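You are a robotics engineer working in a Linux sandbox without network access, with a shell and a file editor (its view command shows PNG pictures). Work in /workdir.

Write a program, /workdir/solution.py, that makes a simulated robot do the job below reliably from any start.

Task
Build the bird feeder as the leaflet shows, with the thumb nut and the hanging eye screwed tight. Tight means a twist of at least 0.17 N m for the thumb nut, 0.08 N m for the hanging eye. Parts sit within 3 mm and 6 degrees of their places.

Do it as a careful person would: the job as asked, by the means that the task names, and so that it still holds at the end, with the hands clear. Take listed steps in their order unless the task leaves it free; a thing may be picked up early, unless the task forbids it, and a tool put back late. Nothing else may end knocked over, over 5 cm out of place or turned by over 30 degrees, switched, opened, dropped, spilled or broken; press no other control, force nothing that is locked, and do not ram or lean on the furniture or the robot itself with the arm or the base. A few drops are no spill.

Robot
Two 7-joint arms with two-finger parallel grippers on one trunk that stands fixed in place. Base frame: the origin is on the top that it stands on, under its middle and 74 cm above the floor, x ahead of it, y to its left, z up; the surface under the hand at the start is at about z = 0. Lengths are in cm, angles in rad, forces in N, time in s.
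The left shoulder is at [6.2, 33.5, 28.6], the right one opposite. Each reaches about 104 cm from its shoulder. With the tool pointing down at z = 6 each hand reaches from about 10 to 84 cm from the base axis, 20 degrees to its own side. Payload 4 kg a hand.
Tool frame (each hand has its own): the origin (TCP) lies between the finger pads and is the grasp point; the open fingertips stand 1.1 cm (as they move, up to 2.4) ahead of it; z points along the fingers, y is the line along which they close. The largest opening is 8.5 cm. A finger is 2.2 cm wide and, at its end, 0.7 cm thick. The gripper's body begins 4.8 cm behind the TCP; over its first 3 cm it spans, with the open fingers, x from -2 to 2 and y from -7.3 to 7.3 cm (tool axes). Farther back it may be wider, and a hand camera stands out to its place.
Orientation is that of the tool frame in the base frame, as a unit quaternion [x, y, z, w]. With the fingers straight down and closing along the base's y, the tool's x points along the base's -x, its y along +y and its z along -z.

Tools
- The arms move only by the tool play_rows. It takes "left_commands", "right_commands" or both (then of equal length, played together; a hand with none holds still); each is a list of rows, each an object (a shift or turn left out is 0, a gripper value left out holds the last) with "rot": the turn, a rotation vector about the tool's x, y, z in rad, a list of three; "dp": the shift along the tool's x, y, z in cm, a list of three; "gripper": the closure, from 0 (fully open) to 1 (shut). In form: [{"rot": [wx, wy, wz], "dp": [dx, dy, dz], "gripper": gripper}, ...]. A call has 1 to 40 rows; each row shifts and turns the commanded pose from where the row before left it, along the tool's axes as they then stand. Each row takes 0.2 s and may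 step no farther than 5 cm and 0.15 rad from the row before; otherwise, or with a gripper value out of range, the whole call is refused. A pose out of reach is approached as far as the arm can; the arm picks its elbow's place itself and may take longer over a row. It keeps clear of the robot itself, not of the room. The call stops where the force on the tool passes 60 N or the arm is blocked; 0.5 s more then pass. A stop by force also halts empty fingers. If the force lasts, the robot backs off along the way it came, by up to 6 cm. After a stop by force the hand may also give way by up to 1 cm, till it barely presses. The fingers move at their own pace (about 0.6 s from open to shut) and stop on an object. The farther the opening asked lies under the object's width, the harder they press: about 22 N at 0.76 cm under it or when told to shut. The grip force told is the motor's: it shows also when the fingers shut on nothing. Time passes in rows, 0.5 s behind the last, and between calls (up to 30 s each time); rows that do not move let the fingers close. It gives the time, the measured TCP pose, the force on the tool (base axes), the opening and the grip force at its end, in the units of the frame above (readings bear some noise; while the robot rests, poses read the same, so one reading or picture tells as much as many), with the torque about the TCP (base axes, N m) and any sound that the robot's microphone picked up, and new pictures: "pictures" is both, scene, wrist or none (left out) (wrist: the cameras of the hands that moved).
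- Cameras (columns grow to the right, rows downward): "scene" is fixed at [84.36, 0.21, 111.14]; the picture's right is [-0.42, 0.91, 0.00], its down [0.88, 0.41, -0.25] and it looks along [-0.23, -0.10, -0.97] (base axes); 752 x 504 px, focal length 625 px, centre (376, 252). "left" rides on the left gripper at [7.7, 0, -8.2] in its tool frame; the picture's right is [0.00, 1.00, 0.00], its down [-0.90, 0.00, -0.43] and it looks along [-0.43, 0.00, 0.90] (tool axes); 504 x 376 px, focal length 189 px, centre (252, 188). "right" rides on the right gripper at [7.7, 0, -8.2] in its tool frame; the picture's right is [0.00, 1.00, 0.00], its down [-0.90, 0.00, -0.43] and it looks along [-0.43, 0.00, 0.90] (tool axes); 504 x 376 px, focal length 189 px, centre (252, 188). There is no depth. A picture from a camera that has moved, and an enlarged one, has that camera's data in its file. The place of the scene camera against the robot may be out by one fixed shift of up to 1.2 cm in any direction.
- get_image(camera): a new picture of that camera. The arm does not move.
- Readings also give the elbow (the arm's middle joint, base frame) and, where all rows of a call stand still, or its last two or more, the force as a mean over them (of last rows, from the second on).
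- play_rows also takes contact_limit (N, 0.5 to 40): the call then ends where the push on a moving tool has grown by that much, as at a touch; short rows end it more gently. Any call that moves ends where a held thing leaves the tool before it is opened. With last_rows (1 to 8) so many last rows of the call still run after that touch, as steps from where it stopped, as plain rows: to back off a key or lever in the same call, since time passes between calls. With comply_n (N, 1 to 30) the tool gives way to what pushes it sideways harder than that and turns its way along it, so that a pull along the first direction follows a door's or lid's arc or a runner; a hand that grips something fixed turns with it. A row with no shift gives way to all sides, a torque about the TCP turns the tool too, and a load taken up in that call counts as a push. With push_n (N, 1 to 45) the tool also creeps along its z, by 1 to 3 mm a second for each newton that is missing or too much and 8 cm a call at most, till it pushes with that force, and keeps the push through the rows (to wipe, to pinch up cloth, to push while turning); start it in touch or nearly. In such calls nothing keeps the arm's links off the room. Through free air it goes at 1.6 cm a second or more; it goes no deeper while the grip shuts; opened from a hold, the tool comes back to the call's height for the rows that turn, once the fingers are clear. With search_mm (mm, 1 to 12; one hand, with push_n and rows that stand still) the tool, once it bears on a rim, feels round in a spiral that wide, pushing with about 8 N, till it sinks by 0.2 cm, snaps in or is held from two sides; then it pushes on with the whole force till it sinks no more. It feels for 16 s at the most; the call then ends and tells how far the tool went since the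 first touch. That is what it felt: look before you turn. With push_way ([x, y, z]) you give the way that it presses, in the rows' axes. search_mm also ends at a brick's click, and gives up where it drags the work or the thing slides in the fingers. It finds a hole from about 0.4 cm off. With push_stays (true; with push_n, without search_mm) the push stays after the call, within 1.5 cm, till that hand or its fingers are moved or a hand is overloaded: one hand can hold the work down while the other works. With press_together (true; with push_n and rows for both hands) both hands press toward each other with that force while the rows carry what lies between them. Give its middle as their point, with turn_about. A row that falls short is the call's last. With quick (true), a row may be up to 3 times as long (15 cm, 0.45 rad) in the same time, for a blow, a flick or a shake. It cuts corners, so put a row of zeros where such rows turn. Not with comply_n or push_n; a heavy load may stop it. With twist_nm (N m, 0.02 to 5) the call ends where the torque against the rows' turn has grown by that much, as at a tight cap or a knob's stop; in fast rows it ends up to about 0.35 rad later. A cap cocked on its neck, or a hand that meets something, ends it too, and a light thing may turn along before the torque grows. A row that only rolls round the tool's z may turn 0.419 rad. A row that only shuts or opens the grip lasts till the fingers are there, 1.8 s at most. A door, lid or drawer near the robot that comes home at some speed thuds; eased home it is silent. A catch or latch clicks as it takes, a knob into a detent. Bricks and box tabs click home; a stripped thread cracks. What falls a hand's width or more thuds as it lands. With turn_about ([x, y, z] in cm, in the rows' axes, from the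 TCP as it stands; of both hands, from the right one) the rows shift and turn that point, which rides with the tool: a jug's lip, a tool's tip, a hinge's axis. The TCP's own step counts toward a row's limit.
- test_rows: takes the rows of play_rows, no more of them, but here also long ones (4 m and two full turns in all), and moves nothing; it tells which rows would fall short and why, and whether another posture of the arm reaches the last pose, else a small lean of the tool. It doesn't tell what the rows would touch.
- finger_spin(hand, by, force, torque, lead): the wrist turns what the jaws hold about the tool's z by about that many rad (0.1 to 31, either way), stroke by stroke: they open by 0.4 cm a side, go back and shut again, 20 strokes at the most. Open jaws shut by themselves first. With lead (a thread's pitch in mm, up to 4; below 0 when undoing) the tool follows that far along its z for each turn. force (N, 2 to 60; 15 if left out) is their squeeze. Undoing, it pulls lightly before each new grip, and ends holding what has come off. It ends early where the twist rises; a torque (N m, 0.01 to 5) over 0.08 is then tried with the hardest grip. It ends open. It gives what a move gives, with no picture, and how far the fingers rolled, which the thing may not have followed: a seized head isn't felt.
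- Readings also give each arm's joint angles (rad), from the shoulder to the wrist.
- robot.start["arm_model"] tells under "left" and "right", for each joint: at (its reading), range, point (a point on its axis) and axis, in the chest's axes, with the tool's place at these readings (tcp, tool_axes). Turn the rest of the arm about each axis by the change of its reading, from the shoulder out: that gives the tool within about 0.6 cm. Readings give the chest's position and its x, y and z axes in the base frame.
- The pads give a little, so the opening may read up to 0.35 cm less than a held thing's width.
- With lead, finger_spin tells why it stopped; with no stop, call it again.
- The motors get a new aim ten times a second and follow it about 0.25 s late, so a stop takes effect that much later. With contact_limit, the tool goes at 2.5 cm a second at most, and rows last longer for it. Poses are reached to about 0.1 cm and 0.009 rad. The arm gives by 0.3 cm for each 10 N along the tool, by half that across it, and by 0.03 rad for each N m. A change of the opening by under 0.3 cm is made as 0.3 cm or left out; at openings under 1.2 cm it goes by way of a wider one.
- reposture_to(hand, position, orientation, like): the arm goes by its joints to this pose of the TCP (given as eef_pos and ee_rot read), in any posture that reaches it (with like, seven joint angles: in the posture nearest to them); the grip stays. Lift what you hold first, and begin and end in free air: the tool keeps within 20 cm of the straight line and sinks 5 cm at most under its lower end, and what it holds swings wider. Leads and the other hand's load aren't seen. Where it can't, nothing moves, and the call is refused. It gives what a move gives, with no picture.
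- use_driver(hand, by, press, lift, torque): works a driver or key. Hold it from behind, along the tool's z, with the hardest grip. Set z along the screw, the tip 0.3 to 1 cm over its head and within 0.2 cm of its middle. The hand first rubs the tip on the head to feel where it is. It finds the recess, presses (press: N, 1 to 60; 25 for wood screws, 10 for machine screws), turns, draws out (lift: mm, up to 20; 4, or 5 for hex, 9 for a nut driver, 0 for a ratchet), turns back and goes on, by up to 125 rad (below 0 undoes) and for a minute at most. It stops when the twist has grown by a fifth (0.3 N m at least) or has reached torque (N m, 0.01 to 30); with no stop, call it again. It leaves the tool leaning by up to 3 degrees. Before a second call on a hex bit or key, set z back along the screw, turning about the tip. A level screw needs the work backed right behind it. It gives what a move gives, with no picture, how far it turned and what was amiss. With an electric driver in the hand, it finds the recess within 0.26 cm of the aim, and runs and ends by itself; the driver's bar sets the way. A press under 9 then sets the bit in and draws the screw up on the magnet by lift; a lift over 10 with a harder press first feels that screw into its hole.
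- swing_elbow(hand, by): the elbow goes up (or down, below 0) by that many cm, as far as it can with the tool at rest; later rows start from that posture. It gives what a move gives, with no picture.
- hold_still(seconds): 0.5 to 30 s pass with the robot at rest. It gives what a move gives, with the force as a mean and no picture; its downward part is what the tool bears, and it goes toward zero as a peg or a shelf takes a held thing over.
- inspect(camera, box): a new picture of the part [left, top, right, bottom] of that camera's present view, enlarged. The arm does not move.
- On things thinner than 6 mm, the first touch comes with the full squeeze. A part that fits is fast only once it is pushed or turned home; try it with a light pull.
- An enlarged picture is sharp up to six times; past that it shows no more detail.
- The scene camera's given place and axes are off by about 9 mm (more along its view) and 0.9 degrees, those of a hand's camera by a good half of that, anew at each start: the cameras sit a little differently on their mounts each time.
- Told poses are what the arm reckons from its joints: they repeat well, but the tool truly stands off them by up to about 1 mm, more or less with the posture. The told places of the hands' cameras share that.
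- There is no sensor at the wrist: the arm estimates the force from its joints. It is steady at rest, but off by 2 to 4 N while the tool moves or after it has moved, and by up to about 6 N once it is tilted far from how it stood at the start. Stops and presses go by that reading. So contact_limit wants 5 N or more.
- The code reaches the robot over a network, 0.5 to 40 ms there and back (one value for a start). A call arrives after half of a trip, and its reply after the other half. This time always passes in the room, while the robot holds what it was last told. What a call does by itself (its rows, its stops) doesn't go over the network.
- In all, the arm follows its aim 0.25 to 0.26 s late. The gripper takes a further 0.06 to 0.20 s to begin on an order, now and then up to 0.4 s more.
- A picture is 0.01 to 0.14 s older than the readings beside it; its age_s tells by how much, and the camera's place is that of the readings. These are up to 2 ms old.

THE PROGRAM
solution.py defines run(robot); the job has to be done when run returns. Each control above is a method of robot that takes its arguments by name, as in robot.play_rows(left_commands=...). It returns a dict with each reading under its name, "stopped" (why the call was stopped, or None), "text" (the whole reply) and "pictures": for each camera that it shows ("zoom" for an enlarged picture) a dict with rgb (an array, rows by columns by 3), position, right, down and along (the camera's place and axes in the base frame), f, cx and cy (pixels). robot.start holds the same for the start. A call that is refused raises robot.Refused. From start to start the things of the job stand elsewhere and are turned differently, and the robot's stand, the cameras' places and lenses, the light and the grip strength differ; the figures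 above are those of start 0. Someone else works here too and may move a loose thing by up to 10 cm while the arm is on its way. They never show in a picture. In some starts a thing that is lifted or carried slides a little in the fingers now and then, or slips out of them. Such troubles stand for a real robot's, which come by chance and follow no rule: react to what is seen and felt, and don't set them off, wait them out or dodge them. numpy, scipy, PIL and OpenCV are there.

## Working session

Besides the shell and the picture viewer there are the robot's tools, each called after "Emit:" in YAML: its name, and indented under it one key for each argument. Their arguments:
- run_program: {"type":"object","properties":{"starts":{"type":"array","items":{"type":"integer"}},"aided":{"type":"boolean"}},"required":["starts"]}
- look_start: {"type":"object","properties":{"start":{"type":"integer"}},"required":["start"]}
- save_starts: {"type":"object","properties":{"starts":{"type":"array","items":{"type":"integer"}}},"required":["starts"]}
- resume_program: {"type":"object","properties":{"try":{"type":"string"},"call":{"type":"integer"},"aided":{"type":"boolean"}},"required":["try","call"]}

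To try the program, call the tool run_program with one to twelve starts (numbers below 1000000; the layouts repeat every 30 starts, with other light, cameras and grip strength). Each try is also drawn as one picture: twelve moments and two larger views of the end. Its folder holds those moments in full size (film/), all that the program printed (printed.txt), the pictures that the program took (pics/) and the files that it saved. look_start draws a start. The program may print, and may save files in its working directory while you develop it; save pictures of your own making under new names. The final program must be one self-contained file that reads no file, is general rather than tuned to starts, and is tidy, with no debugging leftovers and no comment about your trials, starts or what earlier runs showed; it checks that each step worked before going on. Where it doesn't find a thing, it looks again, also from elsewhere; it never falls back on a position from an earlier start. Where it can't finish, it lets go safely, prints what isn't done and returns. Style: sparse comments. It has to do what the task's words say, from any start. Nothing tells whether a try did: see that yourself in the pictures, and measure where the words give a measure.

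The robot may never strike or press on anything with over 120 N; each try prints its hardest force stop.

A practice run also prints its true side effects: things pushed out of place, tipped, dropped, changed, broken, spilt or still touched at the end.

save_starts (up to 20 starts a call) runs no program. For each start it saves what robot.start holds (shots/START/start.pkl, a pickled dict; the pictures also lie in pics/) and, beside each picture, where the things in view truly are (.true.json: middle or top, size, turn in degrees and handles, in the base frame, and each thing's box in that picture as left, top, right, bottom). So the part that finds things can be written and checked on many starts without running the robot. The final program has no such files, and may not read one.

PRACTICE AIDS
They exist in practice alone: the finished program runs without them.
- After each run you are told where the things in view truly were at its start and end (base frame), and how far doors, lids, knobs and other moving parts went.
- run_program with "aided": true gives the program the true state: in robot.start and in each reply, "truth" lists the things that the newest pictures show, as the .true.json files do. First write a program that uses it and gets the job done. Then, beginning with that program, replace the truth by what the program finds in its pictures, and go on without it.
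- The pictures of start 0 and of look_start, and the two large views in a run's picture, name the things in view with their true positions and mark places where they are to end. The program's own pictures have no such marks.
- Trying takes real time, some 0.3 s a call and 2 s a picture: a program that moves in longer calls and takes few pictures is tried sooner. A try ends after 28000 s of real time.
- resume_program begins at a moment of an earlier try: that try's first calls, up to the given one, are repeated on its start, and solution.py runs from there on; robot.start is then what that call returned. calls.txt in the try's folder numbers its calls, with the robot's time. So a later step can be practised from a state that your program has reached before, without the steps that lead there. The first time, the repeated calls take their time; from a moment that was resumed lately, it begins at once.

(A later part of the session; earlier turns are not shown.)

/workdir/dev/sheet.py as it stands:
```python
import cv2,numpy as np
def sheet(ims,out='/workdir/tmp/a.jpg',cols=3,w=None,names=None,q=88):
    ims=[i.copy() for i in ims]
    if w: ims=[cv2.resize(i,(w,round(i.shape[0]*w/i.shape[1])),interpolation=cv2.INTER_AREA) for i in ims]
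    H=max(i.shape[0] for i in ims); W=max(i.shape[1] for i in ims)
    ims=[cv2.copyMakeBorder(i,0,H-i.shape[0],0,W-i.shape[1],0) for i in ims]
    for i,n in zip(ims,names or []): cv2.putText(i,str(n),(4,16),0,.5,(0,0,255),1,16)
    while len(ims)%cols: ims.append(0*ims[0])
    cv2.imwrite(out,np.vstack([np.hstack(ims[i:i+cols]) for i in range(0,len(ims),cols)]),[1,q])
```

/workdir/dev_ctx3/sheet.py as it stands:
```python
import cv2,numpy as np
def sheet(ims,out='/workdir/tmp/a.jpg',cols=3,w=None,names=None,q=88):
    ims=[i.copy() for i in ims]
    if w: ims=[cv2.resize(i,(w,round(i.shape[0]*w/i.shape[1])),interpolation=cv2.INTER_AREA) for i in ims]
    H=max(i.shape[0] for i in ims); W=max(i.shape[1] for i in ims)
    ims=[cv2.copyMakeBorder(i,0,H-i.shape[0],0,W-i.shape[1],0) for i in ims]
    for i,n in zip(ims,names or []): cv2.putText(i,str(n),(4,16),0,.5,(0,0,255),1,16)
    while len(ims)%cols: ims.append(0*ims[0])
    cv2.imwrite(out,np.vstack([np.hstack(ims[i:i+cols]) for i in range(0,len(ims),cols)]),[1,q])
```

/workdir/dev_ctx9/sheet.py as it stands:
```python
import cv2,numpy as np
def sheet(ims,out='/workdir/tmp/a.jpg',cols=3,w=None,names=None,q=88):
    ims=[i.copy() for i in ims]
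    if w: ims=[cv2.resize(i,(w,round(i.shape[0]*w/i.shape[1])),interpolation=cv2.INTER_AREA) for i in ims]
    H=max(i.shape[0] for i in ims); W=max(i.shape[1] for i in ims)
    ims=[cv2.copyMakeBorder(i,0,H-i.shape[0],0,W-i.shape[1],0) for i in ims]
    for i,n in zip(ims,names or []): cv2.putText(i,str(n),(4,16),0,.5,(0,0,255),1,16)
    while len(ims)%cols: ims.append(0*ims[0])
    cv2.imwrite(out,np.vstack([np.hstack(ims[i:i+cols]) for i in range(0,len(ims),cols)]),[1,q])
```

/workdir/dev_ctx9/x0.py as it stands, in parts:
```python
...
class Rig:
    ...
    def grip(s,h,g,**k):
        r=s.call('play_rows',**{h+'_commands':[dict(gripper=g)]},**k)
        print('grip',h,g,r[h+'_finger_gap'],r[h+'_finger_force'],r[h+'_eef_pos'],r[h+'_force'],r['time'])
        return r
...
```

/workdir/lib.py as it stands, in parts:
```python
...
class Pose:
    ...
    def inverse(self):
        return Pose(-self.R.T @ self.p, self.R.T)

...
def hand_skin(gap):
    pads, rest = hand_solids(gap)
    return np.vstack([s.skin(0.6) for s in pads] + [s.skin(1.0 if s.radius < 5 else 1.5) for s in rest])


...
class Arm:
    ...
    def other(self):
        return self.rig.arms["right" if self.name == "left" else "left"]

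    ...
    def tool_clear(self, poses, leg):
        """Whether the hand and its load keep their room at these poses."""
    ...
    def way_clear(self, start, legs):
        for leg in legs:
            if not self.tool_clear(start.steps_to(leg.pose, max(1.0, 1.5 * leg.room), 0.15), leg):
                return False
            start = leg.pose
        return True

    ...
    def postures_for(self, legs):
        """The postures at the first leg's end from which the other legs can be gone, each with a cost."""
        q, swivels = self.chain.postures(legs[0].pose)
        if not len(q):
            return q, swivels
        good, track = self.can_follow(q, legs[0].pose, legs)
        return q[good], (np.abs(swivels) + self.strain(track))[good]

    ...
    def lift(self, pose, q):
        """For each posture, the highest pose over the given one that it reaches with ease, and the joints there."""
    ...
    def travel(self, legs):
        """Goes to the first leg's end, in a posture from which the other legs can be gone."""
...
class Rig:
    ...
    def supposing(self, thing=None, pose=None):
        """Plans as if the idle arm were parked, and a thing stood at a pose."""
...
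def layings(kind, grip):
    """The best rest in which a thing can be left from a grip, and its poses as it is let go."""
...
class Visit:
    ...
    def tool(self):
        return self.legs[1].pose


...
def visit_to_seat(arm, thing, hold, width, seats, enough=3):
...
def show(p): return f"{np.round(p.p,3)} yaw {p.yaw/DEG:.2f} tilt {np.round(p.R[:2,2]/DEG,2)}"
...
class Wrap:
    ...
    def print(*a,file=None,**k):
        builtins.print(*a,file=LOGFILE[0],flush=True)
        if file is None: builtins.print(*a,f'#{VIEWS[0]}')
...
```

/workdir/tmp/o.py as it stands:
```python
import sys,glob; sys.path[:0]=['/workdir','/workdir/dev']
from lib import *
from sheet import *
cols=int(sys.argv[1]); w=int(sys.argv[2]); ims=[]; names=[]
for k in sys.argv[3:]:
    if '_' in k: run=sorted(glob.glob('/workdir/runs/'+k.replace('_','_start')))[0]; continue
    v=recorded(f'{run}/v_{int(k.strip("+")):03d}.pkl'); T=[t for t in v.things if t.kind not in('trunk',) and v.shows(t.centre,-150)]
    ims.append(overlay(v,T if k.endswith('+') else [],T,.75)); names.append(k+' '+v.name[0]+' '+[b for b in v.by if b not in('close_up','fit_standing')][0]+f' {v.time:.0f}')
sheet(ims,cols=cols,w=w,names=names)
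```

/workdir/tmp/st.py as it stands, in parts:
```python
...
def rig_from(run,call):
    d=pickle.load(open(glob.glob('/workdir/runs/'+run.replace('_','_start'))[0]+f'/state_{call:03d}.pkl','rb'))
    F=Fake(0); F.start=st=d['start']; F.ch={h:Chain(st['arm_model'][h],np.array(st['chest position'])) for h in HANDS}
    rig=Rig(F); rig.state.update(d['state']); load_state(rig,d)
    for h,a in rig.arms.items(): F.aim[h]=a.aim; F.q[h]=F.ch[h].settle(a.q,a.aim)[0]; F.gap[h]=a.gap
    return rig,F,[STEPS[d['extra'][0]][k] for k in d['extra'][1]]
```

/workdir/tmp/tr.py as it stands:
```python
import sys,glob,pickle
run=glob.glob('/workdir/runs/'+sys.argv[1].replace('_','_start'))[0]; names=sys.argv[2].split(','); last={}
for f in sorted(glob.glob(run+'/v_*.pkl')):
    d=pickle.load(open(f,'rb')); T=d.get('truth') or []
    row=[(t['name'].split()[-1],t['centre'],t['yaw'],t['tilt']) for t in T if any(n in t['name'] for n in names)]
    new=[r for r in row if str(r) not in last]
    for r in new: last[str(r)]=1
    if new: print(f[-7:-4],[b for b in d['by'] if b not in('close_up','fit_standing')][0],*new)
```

```bash
cd /workdir && grep -n "TAKE\|LAY\|Setback\|cal \|scene " runs/040_start359/log.txt | cut -c1-150 | head -40; echo; tail -60 runs/040_start360/log.txt | grep -v "^    #\|-- call" | cut -c1-200
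```

```text
6:   cal right base 4 0.42 [ 0.03  0.17 -0.63] [23.119 24.368  0.   ] yaw 17.70 tilt [0. 0.] 38.2 #15
13:   scene 0.91 1212 [ 1.56 -0.47  0.19] #19
16:   confirm scene holder 0.91 0.96 [34.6 43.2 -0. ] 0 True #21
18:   confirm scene roof 0.97 0.84 [58.8 50.6  0. ] 0 True #22
20:   confirm scene ring 0.81 0.88 [-11.5  13.1   0. ] 0 True #23
23:   confirm scene perch 0.89 0.92 [27.7 59.3  0. ] 0 True #24
24:   confirm scene perch 0.83 0.93 [47.8 39.1  0. ] 0 True #25
25:   confirm scene perch 0.83 0.93 [47.5 39.3  1.2] 0 False #25
26:   confirm scene perch 0.83 0.87 [47.2 39.5  2.2] 0 False #25
27:   confirm scene perch 0.85 0.95 [22.9 57.8  0. ] 0 True #26
28:   confirm scene perch 0.85 0.9 [19.6 46.5  0. ] 0 True #27
30:   confirm scene cone 0.97 0.93 [16.4 39.2 -0. ] 0 True #28
32:   confirm scene nut 0.93 0.82 [10.5 46.1  0. ] 0 True #29
33:   confirm scene nut 0.87 0.47 [10.5 46.1  1.5] 180 True #29
36:   confirm scene eye 0.6 0.8 [40.5 66.   1.4] 108 True #30
37:   confirm scene eye 0.58 0.58 [40.4 66.6  1.4] 108 True #30
38:   confirm scene eye 0.56 0.77 [40.5 66.   1.4] 108 True #30
46:   cal left base 5 0.35 [ 0.28 -0.41  0.18] [23.166 24.295  0.   ] yaw 17.83 tilt [0. 0.] 124.1 #45
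61:   TAKE perch left [20. 47.  4.] False 1.0 134.5 #51
74:   TAKE perch left [23. 58.  4.] False 1.0 166.6 #64
87:   TAKE perch left [28. 59.  4.] False 1.0 195.2 #77
100:   TAKE perch left [48. 39.  4.] False 1.0 226.3 #90
106:   LAY [48. 42.  0.] 0 #96
109:   TAKE perch right [48. 42.  4.] False 1.0 248.2 #101
124:Setback: no free way to the place.
133:   TAKE perch right [-3. 15.  4.] True 0.4 328.0 #112
143:   TAKE perch right [-3. 15.  4.] True 0.4 356.6 #123
150:   TAKE perch right [-3. 15.  4.] True 0.4 374.9 #134
157:   TAKE perch right [-3. 15.  4.] True 0.4 393.4 #145
164:   TAKE perch right [-3. 15.  4.] True 0.4 411.9 #156
171:   TAKE perch right [-3. 15.  4.] True 0.4 430.6 #167
178:   TAKE perch right [-3. 15.  4.] True 0.4 449.0 #178
185:   TAKE perch right [-3. 15.  4.] True 0.4 467.8 #189
192:   TAKE perch right [-3. 15.  4.] True 0.4 486.9 #200
199:   TAKE perch right [-3. 15.  4.] True 0.4 505.5 #211
206:   TAKE perch right [-3. 15.  4.] True 0.4 524.3 #222
213:   TAKE perch right [-3. 15.  4.] True 0.4 543.3 #233
220:   TAKE perch right [-3. 15.  4.] True 0.4 562.0 #244
227:   TAKE perch right [-3. 15.  4.] True 0.4 580.7 #255
234:   TAKE perch right [-3. 15.  4.] True 0.4 599.6 #266

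   lower [ 0.01  0.01 -0.23] [ 1.   1.1 -0.9] #211
   lower [ 0.01 -0.01 -0.06] [2.  0.2 2.8] #211
   hold 0.84 [ 0.01  0.   -0.01] [-0.   0.1  0. ] 2.21 #212
   after 0.84 [-0.02 -0.03 -0.1 ] 0.1 t 595.1 #213
   TAKE nut right [48. 10.  1.] False 1.0 595.1 #215
   loose nut 0.99 168 [-0.08  0.06 -0.02] #219
   loose nut 1.0 166 [-0.   -0.02 -0.04] #220
   closed 2.48 0.98 [ 0.   -0.03  0.03] #221
   stopped: stopped in row 5 (right hand): the held thing left the tool; the commanded pose is now the measured one #221
Setback: the nut slipped out of the fingers.
   spots nut [] #222
   spots nut [] #222
   spots nut [(0.87, 43.0, 8.0)] #223
   confirm scene nut 0.91 0.83 [42.6  7.9  0. ] 0 True #224
   confirm scene nut 0.87 0.93 [42.5  8.   1.5] 180 True #224
   TAKE nut right [42.  8.  1.] False 1.0 616.6 #224
   loose nut 0.83 258 [ 0.14  0.   -0.01] #227
   loose nut 0.93 255 [-0.04  0.05 -0.04] #228
   closed 2.48 0.85 [0.   0.13 0.04] #229
   hold 0.91 [ 0.   -0.    0.01] [0. 0. 0.] 2.48 #230
Setback: there is no room to set the nut down.
Setback: there is no room to set the nut down.
Setback: there is no room to set the nut down.
Setback: there is no room to set the nut down.
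Setback: there is no room to set the nut down.
Setback: there is no room to set the nut down.
Setback: there is no room to set the nut down.
Setback: there is no room to set the nut down.
Setback: there is no room to set the nut down.
Stopped: there is no room to set the nut down. Not done: nut, eye
Setback: there is no room to set the nut down.
Setback: there is no room to set the nut down.
Setback: there is no room to set the nut down.
   hop 0.01 0.11 648.7 #230
   hop 0.0 0.04 650.7 #230
   hop 0.05 0.09 653.3 #230
```

```bash
cd /workdir && python3 tmp/tr.py 040_360 nut; python3 tmp/o.py 3 500 040_360 224 227 228 229 230 2>&1 | tail -3; cat tmp/st.py; sed -n 107,145p runs/040_start359/log.txt | cut -c1-250
```

```text
001 complete ('nut', [47.5, 9.7, 0.8], -28.0, 0)
221 grasp ('nut', [47.4, 9.7, 0.8], -28.0, 0)
229 grasp ('nut', [42.5, 7.9, 0.8], -154.0, 180)
230 fit_held ('nut', [42.4, 7.9, 7.8], -154.0, 180)
import sys,glob; sys.path[:0]=['/workdir','/workdir/dev']
from fake import *
import lib
lib.LOGFILE[0]=sys.stdout
def rig_from(run,call):
    d=pickle.load(open(glob.glob('/workdir/runs/'+run.replace('_','_start'))[0]+f'/state_{call:03d}.pkl','rb'))
    F=Fake(0); F.start=st=d['start']; F.ch={h:Chain(st['arm_model'][h],np.array(st['chest position'])) for h in HANDS}
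    rig=Rig(F); rig.state.update(d['state']); load_state(rig,d)
    for h,a in rig.arms.items(): F.aim[h]=a.aim; F.q[h]=F.ch[h].settle(a.q,a.aim)[0]; F.gap[h]=a.gap
    return rig,F,[STEPS[d['extra'][0]][k] for k in d['extra'][1]]
   hold 1.0 [ 0.01 -0.01  0.01] [ 0.  -0.2  0. ] 4.97 #99
   -- call 218 t 248.2 #100
   TAKE perch right [48. 42.  4.] False 1.0 248.2 #101
   hop 0.01 0.04 260.4 #101
   hop 0.01 0.06 262.3 #101
   hop 0.0 0.05 264.2 #101
   hop 0.02 0.04 266.1 #101
   hop 0.03 0.06 268.0 #101
   hop 0.01 0.07 270.0 #101
   hop 0.05 0.07 273.0 #101
   hop 0.02 0.03 276.2 #101
   hop 0.02 0.06 278.5 #101
   loose perch 0.97 291 [ 0.09  0.01 -0.01] #104
   loose perch 0.74 384 [ 0.03 -0.   -0.  ] #105
   closed 1.21 0.85 [-0.08  0.01 -0.09] #106
   hold 0.83 [0.   0.01 0.03] [-0.  -0.3  0.1] 1.21 #107
   -- call 245 t 287.5 #107
Setback: no free way to the place.
    #107
   -- call 247 t 289.1 #107
   hop 0.05 0.09 307.7 #107
   hop 0.06 0.07 312.3 #107
   hop 0.09 0.06 316.6 #107
   hop 0.03 0.02 319.0 #107
   hold 0.87 [ 0.02 -0.   -0.01] [-0.   0.2 -0. ] 1.21 #110
   -- call 264 t 328.0 #111
   TAKE perch right [-3. 15.  4.] True 0.4 328.0 #112
   hop 0.04 0.06 333.6 #112
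   hop 0.02 0.03 335.4 #112
   hop 0.02 0.08 337.2 #112
   loose perch 0.97 374 [ 0.26 -0.01 -0.08] #115
   loose perch 0.99 409 [-0.02 -0.   -0.07] #116
   closed 5.0 0.98 [-0.    0.11  0.07] #117
   hold 0.94 [-0.03  0.   -0.01] [-0.  -0.2 -0. ] 5.0 #118
   hold 0.96 [ 0.02 -0.01  0.  ] [ 0.  0. -0.] 5.0 #121
   -- call 294 t 356.6 #122
   TAKE perch right [-3. 15.  4.] True 0.4 356.6 #123
   loose perch 0.98 370 [-0.01 -0.03 -0.08] #126
   loose perch 1.0 409 [ 0.    0.   -0.09] #127
```

View /workdir/tmp/a.jpg

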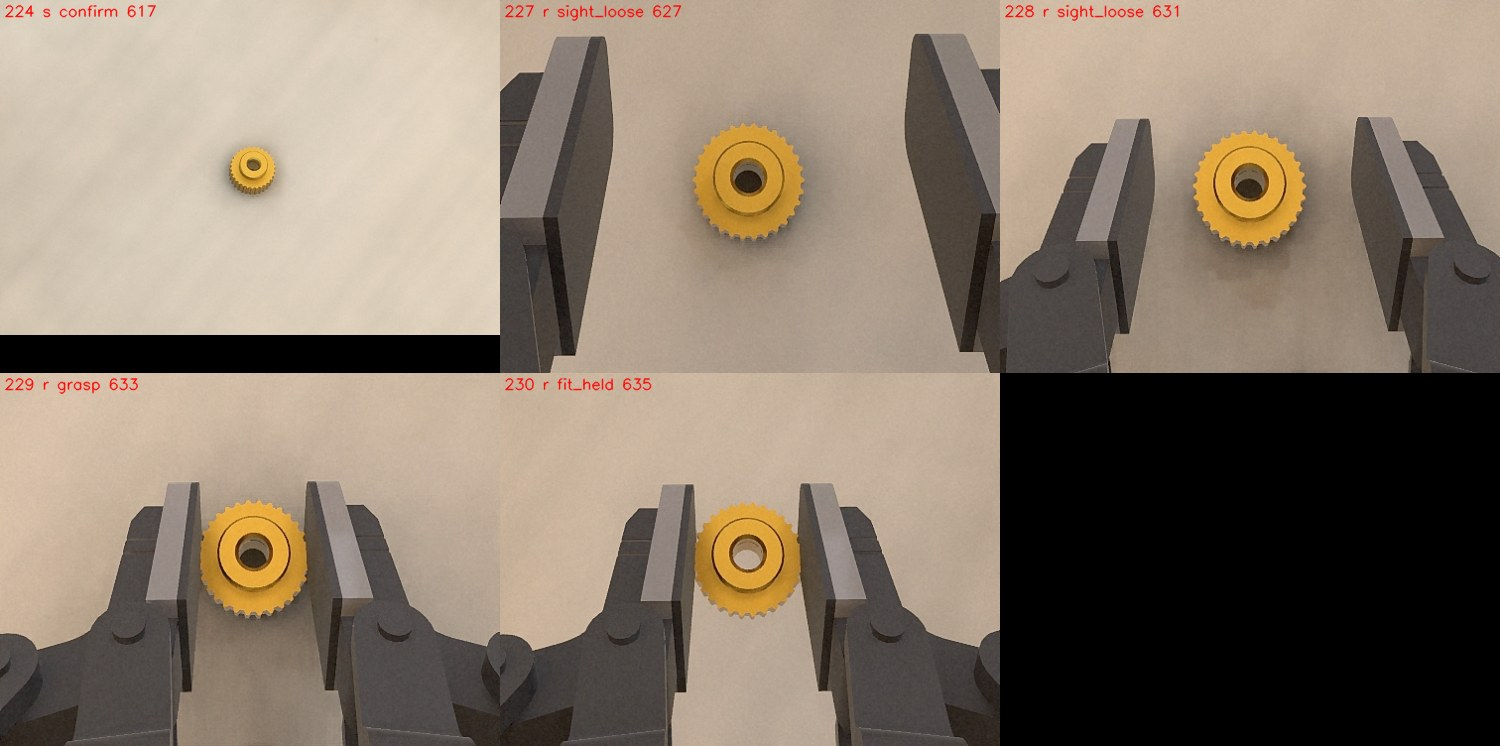

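```bash
cd /workdir && ls runs/040_start360/state_* | tail -3; ls runs/040_start359/state_2* ; cat > tmp/d360.py <<'E'
import sys; sys.path.insert(0,'/workdir/tmp')
from st import *
import glob
n=int(sorted(glob.glob('/workdir/runs/040_start360/state_*'))[-1][-7:-4])
rig,F,seats=rig_from('040_360',n)
arm=rig.arms['right']; th=arm.held
print('hold',show(arm.hold),'nominal',show(arm.grip.tool.inverse()))
rank,poses=layings('nut',arm.grip); print(rank)
for p in poses:
    for h in (arm.hold,arm.grip.tool.inverse()):
        t=p@h.inverse(); print(show(p),'tool',np.round(t.p,2),np.round(t.R[2],2),[round((t@hand_skin(g))[:,2].min(),3) for g in (2.5,3.5,4.5)])
E
python3 tmp/d360.py
```

```text
runs/040_start360/state_487.pkl
runs/040_start360/state_502.pkl
runs/040_start360/state_520.pkl
runs/040_start359/state_207.pkl
runs/040_start359/state_218.pkl
runs/040_start359/state_245.pkl
runs/040_start359/state_247.pkl
runs/040_start359/state_264.pkl
runs/040_start359/state_294.pkl
hold [-0.322  0.059  1.624] yaw -22.52 tilt [-43.76   0.23] nominal [-0.229  0.     1.54 ] yaw 180.00 tilt [-43.89   0.  ]
1
[0.    0.75  1.578] yaw 45.00 tilt [  0.  -57.3] tool [0.32 2.04 0.6 ] [ 0.62 -0.26  0.74] [-18.246, -18.246, -18.246]
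[0.    0.75  1.578] yaw 45.00 tilt [  0.  -57.3] tool [0.   1.91 2.61] [-0.64 -0.   -0.77] [0.07, 0.137, 0.24]
```

```bash
cd /workdir && cat dev/fake.py | head -45; cat > tmp/d359.py <<'E'
import sys; sys.path.insert(0,'/workdir/tmp')
from st import *
rig,F,seats=rig_from('040_359',245)
arm=rig.arms['right']; th=arm.held
print('left',show(arm.other.pose),arm.other.q, 'right',show(arm.pose),arm.q)
with rig.supposing():
    v=visit_to_seat(arm,th,arm.hold,arm.grip.width,seats)
print(show(v.tool),v.cost)
with rig.supposing(): print(len(arm.postures_for(v.legs)[0]))
print(len(arm.postures_for(v.legs)[0]), arm.way_clear(v.legs[0].pose,v.legs), arm.tool_clear([v.legs[0].pose],v.legs[0]))
post,c=arm.postures_for(v.legs)
tops,q=arm.lift(v.legs[0].pose,post); print([np.round(t.p,1) for t in tops])
t=time.time()
try: arm.travel(v.legs); print('ok')
except Blocked as e: print(e)
print(time.time()-t)
E
OMP_NUM_THREADS=1 python3 tmp/d359.py; grep -n "TAKE perch\|LAY\|Setback" runs/040_start419/log.txt | head
```

```text
"""Kinematic stand-in for the robot."""
from lib import *
class Fake:
    class Refused(Exception): pass
    def __init__(s,n):
        s.start=pickle.load(open(f'/workdir/shots/{n}/start.pkl','rb')); st=s.start
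        s.ch={h:Chain(st['arm_model'][h],np.array(st['chest position'])) for h in HANDS}
        s.aim={h:Pose(st[h+'_eef_pos'],Rotation.from_quat(st[h+'_ee_rot']).as_matrix()) for h in HANDS}
        s.q={h:s.ch[h].settle(np.array([st[h+'_joint angles']]),s.aim[h])[0] for h in HANDS}; s.gap={h:8.5 for h in HANDS}; s.t=0; s.rep=0; s.short=0
    def reply(s,stopped=None,text=''):
        d=dict(time=s.t,stopped=stopped,text=text)
        for h in HANDS:
            _,_,p,R=s.ch[h].forward(s.q[h]); d.update({h+'_eef_pos':p[0],h+'_ee_rot':Rotation.from_matrix(R[0]).as_quat(),h+'_joint angles':s.q[h][0],h+'_finger_gap':s.gap[h]})
        return d
    def go(s,h,rows):
        q,aim,gap,ch=s.q[h],s.aim[h],s.gap[h],s.ch[h]; short=False
        for r in rows:
            to=aim@Pose(r.get('dp',(0,0,0)),turn(r.get('rot',(0,0,0))))
            for p in aim.steps_to(to,2.5,.07):
                q,left=ch.settle(q,p,2)
                if ch.room(q)[0]<0 or left[0]>.004: short=True; q=np.clip(q,ch.low,ch.high)
            aim=to
            if 'gripper' in r: gap=8.53*(1-r['gripper'])
        return q,aim,gap,short
    def play_rows(s,**k):
        st=None
        for h in HANDS:
            if h+'_commands' in k:
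                s.q[h],s.aim[h],s.gap[h],short=s.go(h,k[h+'_commands']); s.t+=.5+.2*len(k[h+'_commands'])
                if short: st='fell short'; s.short+=1
        return s.reply(st)
    def get_image(s,camera): return dict(pictures={camera:s.start['pictures'][camera]})
    def inspect(s,camera,box):
        p=dict(s.start['pictures'][camera]); H,W=p['rgb'].shape[:2]; l,t,r,b=box; k=min(W/(r-l),2.); s.zooms=getattr(s,'zooms',0)+1
        p['rgb']=cv2.resize(p['rgb'][t:b,l:r],None,fx=k,fy=k,interpolation=cv2.INTER_CUBIC); p['f']*=k; p['cx']=(p['cx']-l)*k; p['cy']=(p['cy']-t)*k
        return dict(pictures=dict(zoom=p))
    def test_rows(s,**k):
        return dict(text='fall short' if any(s.go(h,k[h+'_commands'])[3] for h in HANDS if h+'_commands' in k) else 'ok')
    def reposture_to(s,hand,position,orientation,like):
        s.aim[hand]=Pose(position,Rotation.from_quat(orientation).as_matrix()); s.q[hand]=s.ch[hand].settle(np.array([like]),s.aim[hand])[0]; s.t+=10; s.rep+=1
        return s.reply()
left [41.18 40.2  41.9 ] yaw -70.21 tilt [-0.07 -0.09] [[-0.478  0.126 -0.321  1.374  0.038  1.651  1.389]] right [47.06 41.63 12.03] yaw -160.12 tilt [35.99 12.93] [[1.335 1.271 0.36  0.503 0.29  0.955 2.068]]
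[17.222 26.355  5.832] yaw -116.76 tilt [17.35 33.8 ] 1.1907410429224319
14
14 True True
[array([17.2, 26.4, 12.8]), array([17.2, 26.4, 12.8]), array([17.2, 26.4, 12.8]), array([17.2, 26.4, 12.8]), array([17.2, 26.4, 12.8]), array([17.2, 26.4, 12.8]), array([17.2, 26.4, 12.8]), array([17.2, 26.4, 12.8]), array([17.2, 26.4, 12.8]), array([17.2, 26.4, 12.8]), array([17.2, 26.4, 12.8]), array([17.2, 26.4, 12.8]), array([17.2, 26.4, 12.8]), array([17.2, 26.4, 12.8])]
   hop 0.0 0.0 10.7 #0
   hop 0.0 0.0 20.7 #0
   hop 0.0 0.0 30.7 #0
   hop 0.0 0.0 40.7 #0
   hop 0.0 0.0 50.7 #0
   hop 0.0 0.0 60.7 #0
   hop 0.0 0.0 70.7 #0
ok
17.163798570632935
73:   TAKE perch left [20. 47.  4.] False 1.0 198.6 #52
86:   TAKE perch left [23. 58.  4.] False 1.0 225.6 #65
99:   TAKE perch left [28. 59.  4.] False 1.0 251.9 #78
116:   TAKE perch left [48. 39.  4.] False 1.0 289.8 #93
122:   LAY [33. 33.  0.] 0 #99
125:   TAKE perch right [33. 33.  4.] False 1.0 311.9 #104
288:   LAY [48. 54.  0.] 0 #210
337:   LAY [48. 54.  0.] 0 #235
```

```bash
cd /workdir && grep -n -B9 -A12 "ring catches" runs/040_start360/log.txt | grep -v "^[0-9]*-    #\|-- call" | cut -c1-200 | head -60; grep -n -B22 -A30 "not come tight" runs/040_start384/log.txt | grep -v "^[0-9]*-    #\|-- call\|hop" | cut -c1-330
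```

```text
121-   closed 5.68 0.78 [-0.07  0.05 -0.04] #122
122-   port 0.7 1.0 #123
123-   hold 0.84 [ 0.08 -0.    0.02] [-0.4  0.9 -0.6] 5.68 #123
125-   base 0.95 [-0.02   0.168  0.051] #125
126-   port -0.5 1.0 #126
127-   hold 0.79 [-0.07  0.03  0.18] [-0.1 -4.   0.8] 5.68 #126
128-   base 0.96 [-0.027 -0.011  0.039] #127
129-   lower [0.03 0.15 3.79] [ 0.9  1.3 -0.3] #127
130:Setback: the ring catches on the way down.
133-   LAY [27.  9.  0.] 0 #127
134-   port 0.9 1.0 #130
135-   hold 0.81 [0.02 0.04 0.02] [-0.3  0.1 -0.9] 5.68 #130
137-   TAKE ring right [67. -5.  2.] False 1.0 341.5 #132
138-   loose ring 0.79 627 [-0.04 -0.01 -0.06] #135
139-   port 0.5 1.13 #135
140-   loose ring 0.75 484 [0.   0.03 0.03] #136
141-   port 0.3 1.85 #136
142-   closed 5.73 0.8 [-0.02  0.16 -0.02] #137
143-   port 0.6 1.93 #138
144-   hold 0.82 [-0.02 -0.01  0.1 ] [ 0.2  0.4 -1.1] 5.73 #138
146-   base 0.94 [0.046 0.019 0.038] #140
147-   port -0.1 1.98 #141
148-   hold 0.77 [ 0.03 -0.02  0.1 ] [-0.2 -3.6  0.3] 5.68 #141
149-   base 0.93 [0.008 0.009 0.016] #142
150-   lower [0.05 0.07 6.54] [-1.   1.2 -0.8] #142
151:Setback: the ring catches on the way down.
154-   LAY [39.  0.  0.] 0 #142
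155-   stopped: stopped in row 12 (right hand): the held thing left the tool; the commanded pose is now the measured one #142
156-   heard: thud #142
157-Setback: the ring slipped out of the fingers.
160-   spots ring [] #143
161-   spots ring [] #143
162-   spots ring [(0.78, 37.0, 0.0)] #144
163-   confirm scene ring 0.83 0.8 [37.5  0.2  0. ] 0 True #145
260-   stroke 5 True 3.14 [ 0.01  0.09 -0.43] 2.33 F[-0.8  4.2 -2. ] M[ 0.17  0.09 -0.03] #200
261-   stroke 6 True 3.14 [ 0.03  0.03 -0.49] 2.33 F[ 2.6  1.8 -0.7] M[0.4  0.27 0.  ] #200
262-   stroke 7 True 3.14 [ 0.03  0.02 -0.5 ] 2.33 F[ 2.   4.9 -0.5] M[-0.02  0.06 -0.05] #200
263-   stroke 8 True 3.14 [ 0.03  0.03 -0.57] 2.28 F[-0.2  3.2 -0.5] M[-0.04 -0.1  -0.1 ] #200
264-   stroke 9 True 3.14 [ 0.01  0.01 -0.59] 2.28 F[ 2.8  3.1 -1.8] M[ 0.18  0.19 -0.01] #200
265-   stroke 10 True 3.14 [ 0.05 -0.07 -0.6 ] 2.33 F[-1.8  0.8  0. ] M[-0.1  -0.28 -0.05] #200
266-   stroke 11 True 3.14 [ 0.07 -0.08 -0.66] 2.33 F[ 1.4 -0.7 -1.3] M[-0.11  0.   -0.09] #200
267-   stopped: the twist at the wrist rose to the torque asked for #200
268-   spin time: 702.2 | fingers rolled: 0.035 | strokes: 2 | stopped: the twist at the wrist rose to the torque asked for #200
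269-   stopped: the grip shut on nothing #200
270-   spin time: 735.0 | fingers rolled: 0.768 | strokes: 2 | stopped: the grip shut on nothing #200
271-   stopped: the jaws are shut, and hold nothing #200
272-   spin time: 737.0 | fingers rolled: 0.0 | strokes: 0 | stopped: the jaws are shut, and hold nothing #200
273-   stopped: the jaws are shut, and hold nothing #200
274-   spin time: 739.0 | fingers rolled: 0.0 | strokes: 0 | stopped: the jaws are shut, and hold nothing #200
275-   stopped: the jaws are shut, and hold nothing #200
276-   spin time: 741.1 | fingers rolled: 0.0 | strokes: 0 | stopped: the jaws are shut, and hold nothing #200
277-   stopped: the jaws are shut, and hold nothing #200
278-   spin time: 743.1 | fingers rolled: 0.0 | strokes: 0 | stopped: the jaws are shut, and hold nothing #200
279-   base 0.95 [-0.13   0.211 -0.06 ] #201
280-   rod 0.23 [-0.022  0.009  0.   ] #201
281-   after 0.69 [-0.03 -0.02  0.04] 0.0 t 745.3 #202
282:Setback: the nut does not come tight.
289-   loose nut 0.78 151 [-0.09 -0.04 -0.01] #209
290-   loose nut 0.81 154 [ 0.03 -0.   -0.02] #210
291-   closed 2.48 0.86 [0.   0.02 0.02] #211
292-   stopped: stopped in row 6 (right hand): the torque grew by the amount asked; the commanded pose is now the measured one #211
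293-   stroke 0 False 0.5 [-0.01 -0.02 -0.08] 2.33 F[0.4 0.8 0. ] M[-0.24  0.18 -0.26] #211
294-   stopped: the twist at the wrist rose to the torque asked for #211
295-   spin time: 779.3 | fingers rolled: 0.035 | strokes: 2 | stopped: the twist at the wrist rose to the torque asked for #211
296-   stopped: the twist at the wrist rose to the torque asked for #211
297-   spin time: 811.9 | fingers rolled: 3.84 | strokes: 4 | stopped: the twist at the wrist rose to the torque asked for #211
298-   base 0.92 [-0.004  0.078 -0.067] #212
299-   rod 0.37 [-0.044 -0.022  0.003] #212
300-   after 0.74 [-0.04 -0.    0.06] 0.0 t 814.1 #213
302-   TAKE eye right [ 52. -37.   1.] False 1.0 814.1 #215
305-   loose eye 0.87 403 [-0.07 -0.09  0.03] #218
306-   loose eye 0.94 473 [ 0.02 -0.02 -0.02] #219
307-   closed 2.76 0.97 [-0.04 -0.01  0.03] #220
308-   hold 0.97 [ 0.01 -0.    0.01] [ 0.   0.1 -0. ] 2.76 #221
310-   LAY [39. -6.  0.] 0 #221
```

```bash
cd /workdir && python3 tmp/tr.py 040_384 nut,base | tail -14; python3 tmp/o.py 3 500 040_384 199 200 202 210 211 213 2>&1 | tail -3; sed -n 240,259p runs/040_start384/log.txt | cut -c1-150; grep -h "spin time" runs/03[5-9]*/log.txt runs/040*/log.txt | sed 's/.*stopped: //; s/#.*//' | sort | uniq -c | sort -rn | grep -v "spin time"
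```

```text
001 complete ('base', [48.7, -21.8, 11.3], 7.0, 0) ('nut', [62.3, -15.4, 0.8], -167.0, 0)
194 grasp ('nut', [62.5, -15.3, 0.8], -155.0, 1)
195 fit_held ('nut', [62.4, -15.4, 7.7], -155.0, 1)
196 line_up ('nut', [48.8, -21.7, 30.3], -148.0, 1)
198 fit_held ('nut', [48.9, -21.7, 25.7], -148.0, 1)
200 fit_held ('nut', [48.7, -21.8, 21.6], -148.0, 1)
201 screw ('base', [48.6, -21.6, 11.3], 5.0, 0) ('nut', [48.6, -21.6, 20.7], -170.0, 0)
212 screw ('nut', [48.6, -21.6, 20.7], 175.0, 0)
241 screw ('base', [48.6, -21.7, 11.3], 5.0, 0) ('nut', [48.6, -21.7, 20.7], 175.0, 0)
   -- call 442 t 505.6 #188
   TAKE nut right [ 62. -15.   1.] False 1.0 505.6 #189
   loose nut 0.97 169 [ 0.05 -0.11 -0.02] #192
   loose nut 0.99 167 [ 0.03 -0.03 -0.04] #193
   closed 2.35 0.97 [0.03 0.11 0.05] #194
   hold 0.92 [0.   0.   0.01] [-0.  0. -0.] 2.35 #195
   -- call 456 t 516.9 #195
   base 0.93 [ 0.067 -0.02  -0.078] #197
   rod 0.49 [-0.061 -0.023  0.001] #197
   hold 0.97 [0. 0. 0.] [-0.  0.  0.] 2.35 #198
   base 0.92 [-0.001 -0.    -0.079] #199
   rod 0.91 [-0.068 -0.049  0.004] #199
   lower [ 0.02 -0.03 -0.15] [ 0.6  0.6 -1.3] #199
   hold 0.85 [ 0.01 -0.    0.01] [0.  0.1 0. ] 2.33 #200
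   lower [0.01 0.03 0.63] [ 1.   0.7 -0.6] #200
   stroke 0 True 3.14 [ 0.02 -0.09  0.02] 2.33 F[-1.4  2.7 -0.7] M[ 0.08 -0.09 -0.07] #200
   stroke 1 True 3.14 [ 0.01  0.07 -0.26] 2.33 F[-1.4  3.3 -1.7] M[ 0.11  0.1  -0.14] #200
   stroke 2 True 3.14 [-0.    0.03 -0.28] 2.33 F[-0.9  5.4 -2.5] M[-0.13  0.09 -0.14] #200
   stroke 3 True 3.14 [ 0.03  0.09 -0.31] 2.33 F[-1.5  4.5 -0.4] M[ 0.07  0.   -0.07] #200
   stroke 4 True 3.14 [ 0.02  0.05 -0.43] 2.33 F[-0.6  3.6 -0.9] M[ 0.28 -0.09 -0.05] #200
     84 the twist at the wrist rose to the torque asked for 
      4 the jaws are shut, and hold nothing 
      1 the grip shut on nothing 
      1 it turns too hard, or the strokes slip, at about 0.24 N m 
```

View /workdir/tmp/a.jpg

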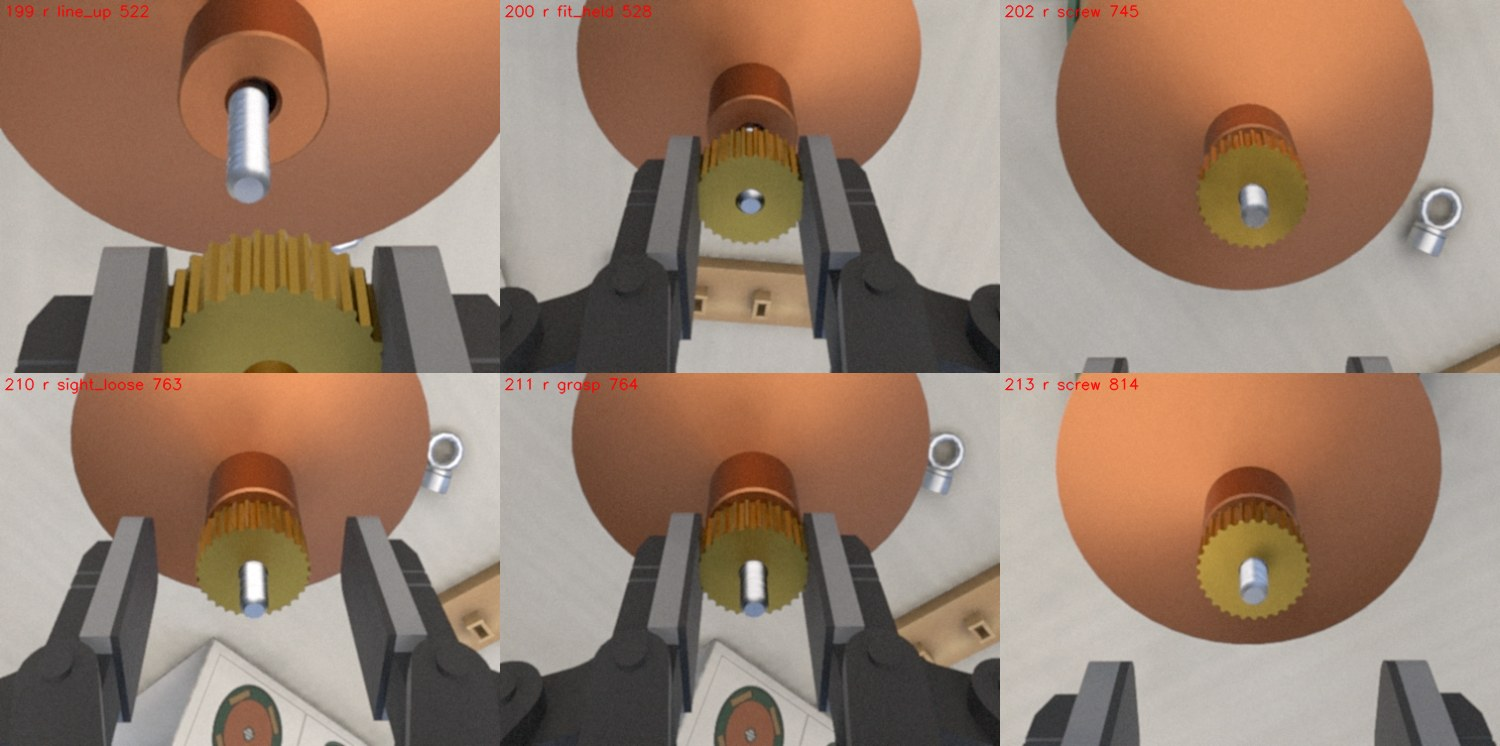

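```bash
cd /workdir && python3 tmp/tr.py 040_360 ring | cut -c1-200 | head -30; python3 tmp/o.py 3 500 040_360 123+ 126+ 127 138+ 141+ 142 2>&1 | tail -3; sed -n 164,200p runs/040_start360/log.txt | grep -v "hop\|-- call" | cut -c1-150
```

```text
001 complete ('ring', [66.7, -5.0, 1.6], -46.0, 0) ('ring', [14.7, 11.9, 1.6], -95.0, 0)
122 grasp ('ring', [14.6, 11.9, 1.7], -94.0, 0)
123 fit_held ('ring', [14.7, 11.9, 8.7], -94.0, 0)
124 line_up ('ring', [47.4, -17.4, 31.1], -133.0, 5)
126 fit_held ('ring', [47.4, -17.3, 26.5], -133.0, 5)
128 check_surroundings ('ring', [27.0, 9.2, 8.6], -90.0, 1)
129 check_surroundings ('ring', [27.0, 9.1, 8.6], -90.0, 1)
131 lay ('ring', [27.1, 9.1, 1.6], -91.0, 0)
137 grasp ('ring', [66.5, -5.0, 1.6], -45.0, 0)
138 fit_held ('ring', [66.5, -4.9, 8.5], -45.0, 0)
139 line_up ('ring', [47.3, -17.2, 31.0], -43.0, 5)
141 fit_held ('ring', [47.4, -17.2, 26.5], -43.0, 5)
143 complete ('ring', [37.5, 0.2, 1.6], 34.0, 0)
151 fit_held ('ring', [27.1, 9.2, 8.6], -91.0, 0)
152 line_up ('ring', [47.3, -17.0, 31.1], 46.0, 0)
154 fit_held ('ring', [47.4, -17.1, 26.6], 46.0, 0)
156 fit_held ('ring', [47.4, -17.2, 2.5], 47.0, 1)
157 seat_part ('ring', [47.4, -17.2, 2.4], 47.0, 0)
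180 grasp ('ring', [37.4, 0.1, 1.6], 34.0, 0)
181 fit_held ('ring', [37.4, 0.2, 8.7], 34.0, 0)
182 line_up ('ring', [47.2, -17.0, 31.2], 47.0, 1)
184 fit_held ('ring', [47.3, -17.1, 26.7], 47.0, 1)
185 line_up ('ring', [47.2, -17.1, 26.7], 47.0, 1)
186 fit_held ('ring', [47.2, -17.2, 9.7], 48.0, 1)
187 seat_part ('ring', [47.3, -17.2, 9.7], 48.0, 0)
   TAKE ring right [27.  9.  2.] False 1.0 384.1 #145
   loose ring 0.79 622 [-0.06 -0.05 -0.06] #148
   port -0.9 1.0 #148
   loose ring 0.7 484 [-0.02 -0.04 -0.03] #149
   port 0.4 1.0 #149
   closed 5.68 0.77 [ 0.05 -0.02 -0.01] #150
   port 0.5 1.0 #151
   hold 0.8 [ 0.01 -0.    0.  ] [-0.3  0.1 -0.4] 5.68 #151
   base 0.95 [ 0.029 -0.122  0.022] #153
   port -0.9 1.0 #154
   hold 0.79 [ 0.03 -0.01  0.05] [0.6 0.9 0.7] 5.68 #154
   base 0.95 [ 0.002 -0.004  0.019] #155
   lower [ 0.16  0.01 -0.17] [ 2.1 -1.1  0.5] #155
   lower [ 0.13 -0.01 -0.02] [ 4.6 -0.9  2.3] #155
   port 0.2 1.0 #156
   hold 0.66 [0.   0.   0.01] [-0.1 -0.3 -0.2] 5.68 #156
   after 0.8 [ 0.07 -0.02 -0.11] 0.3 t 427.8 #157
   TAKE tube right [33. 25.  3.] False 1.0 427.8 #158
   loose tube 0.69 444 [-0.01  0.19  0.04] #161
   loose tube 0.82 468 [0.04 0.02 0.07] #162
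   closed 4.83 0.88 [-0.09 -0.01 -0.06] #163
   hold 0.85 [-0.01 -0.   -0.02] [ 0.  -0.1 -0. ] 4.83 #164
   base 0.97 [-0.071  0.127  0.047] #166
   hold 0.95 [ 0.01 -0.    0.  ] [ 0.  0. -0.] 4.83 #167
   base 0.96 [0.003 0.011 0.037] #168
   lower [-0.04 -0.17 -0.27] [-0.6  1.9  0. ] #168
   lower [ 0.05 -0.01 -0.01] [-1.3  0.9  4. ] #168
   hold 0.95 [ 0.05 -0.02 -0.02] [ 0.1 -0.1 -0.2] 4.83 #169
   after 0.94 [ 0.08 -0.07  0.  ] 0.4 t 479.1 #170
   TAKE ring right [37.  0.  2.] False 1.0 479.1 #171
```

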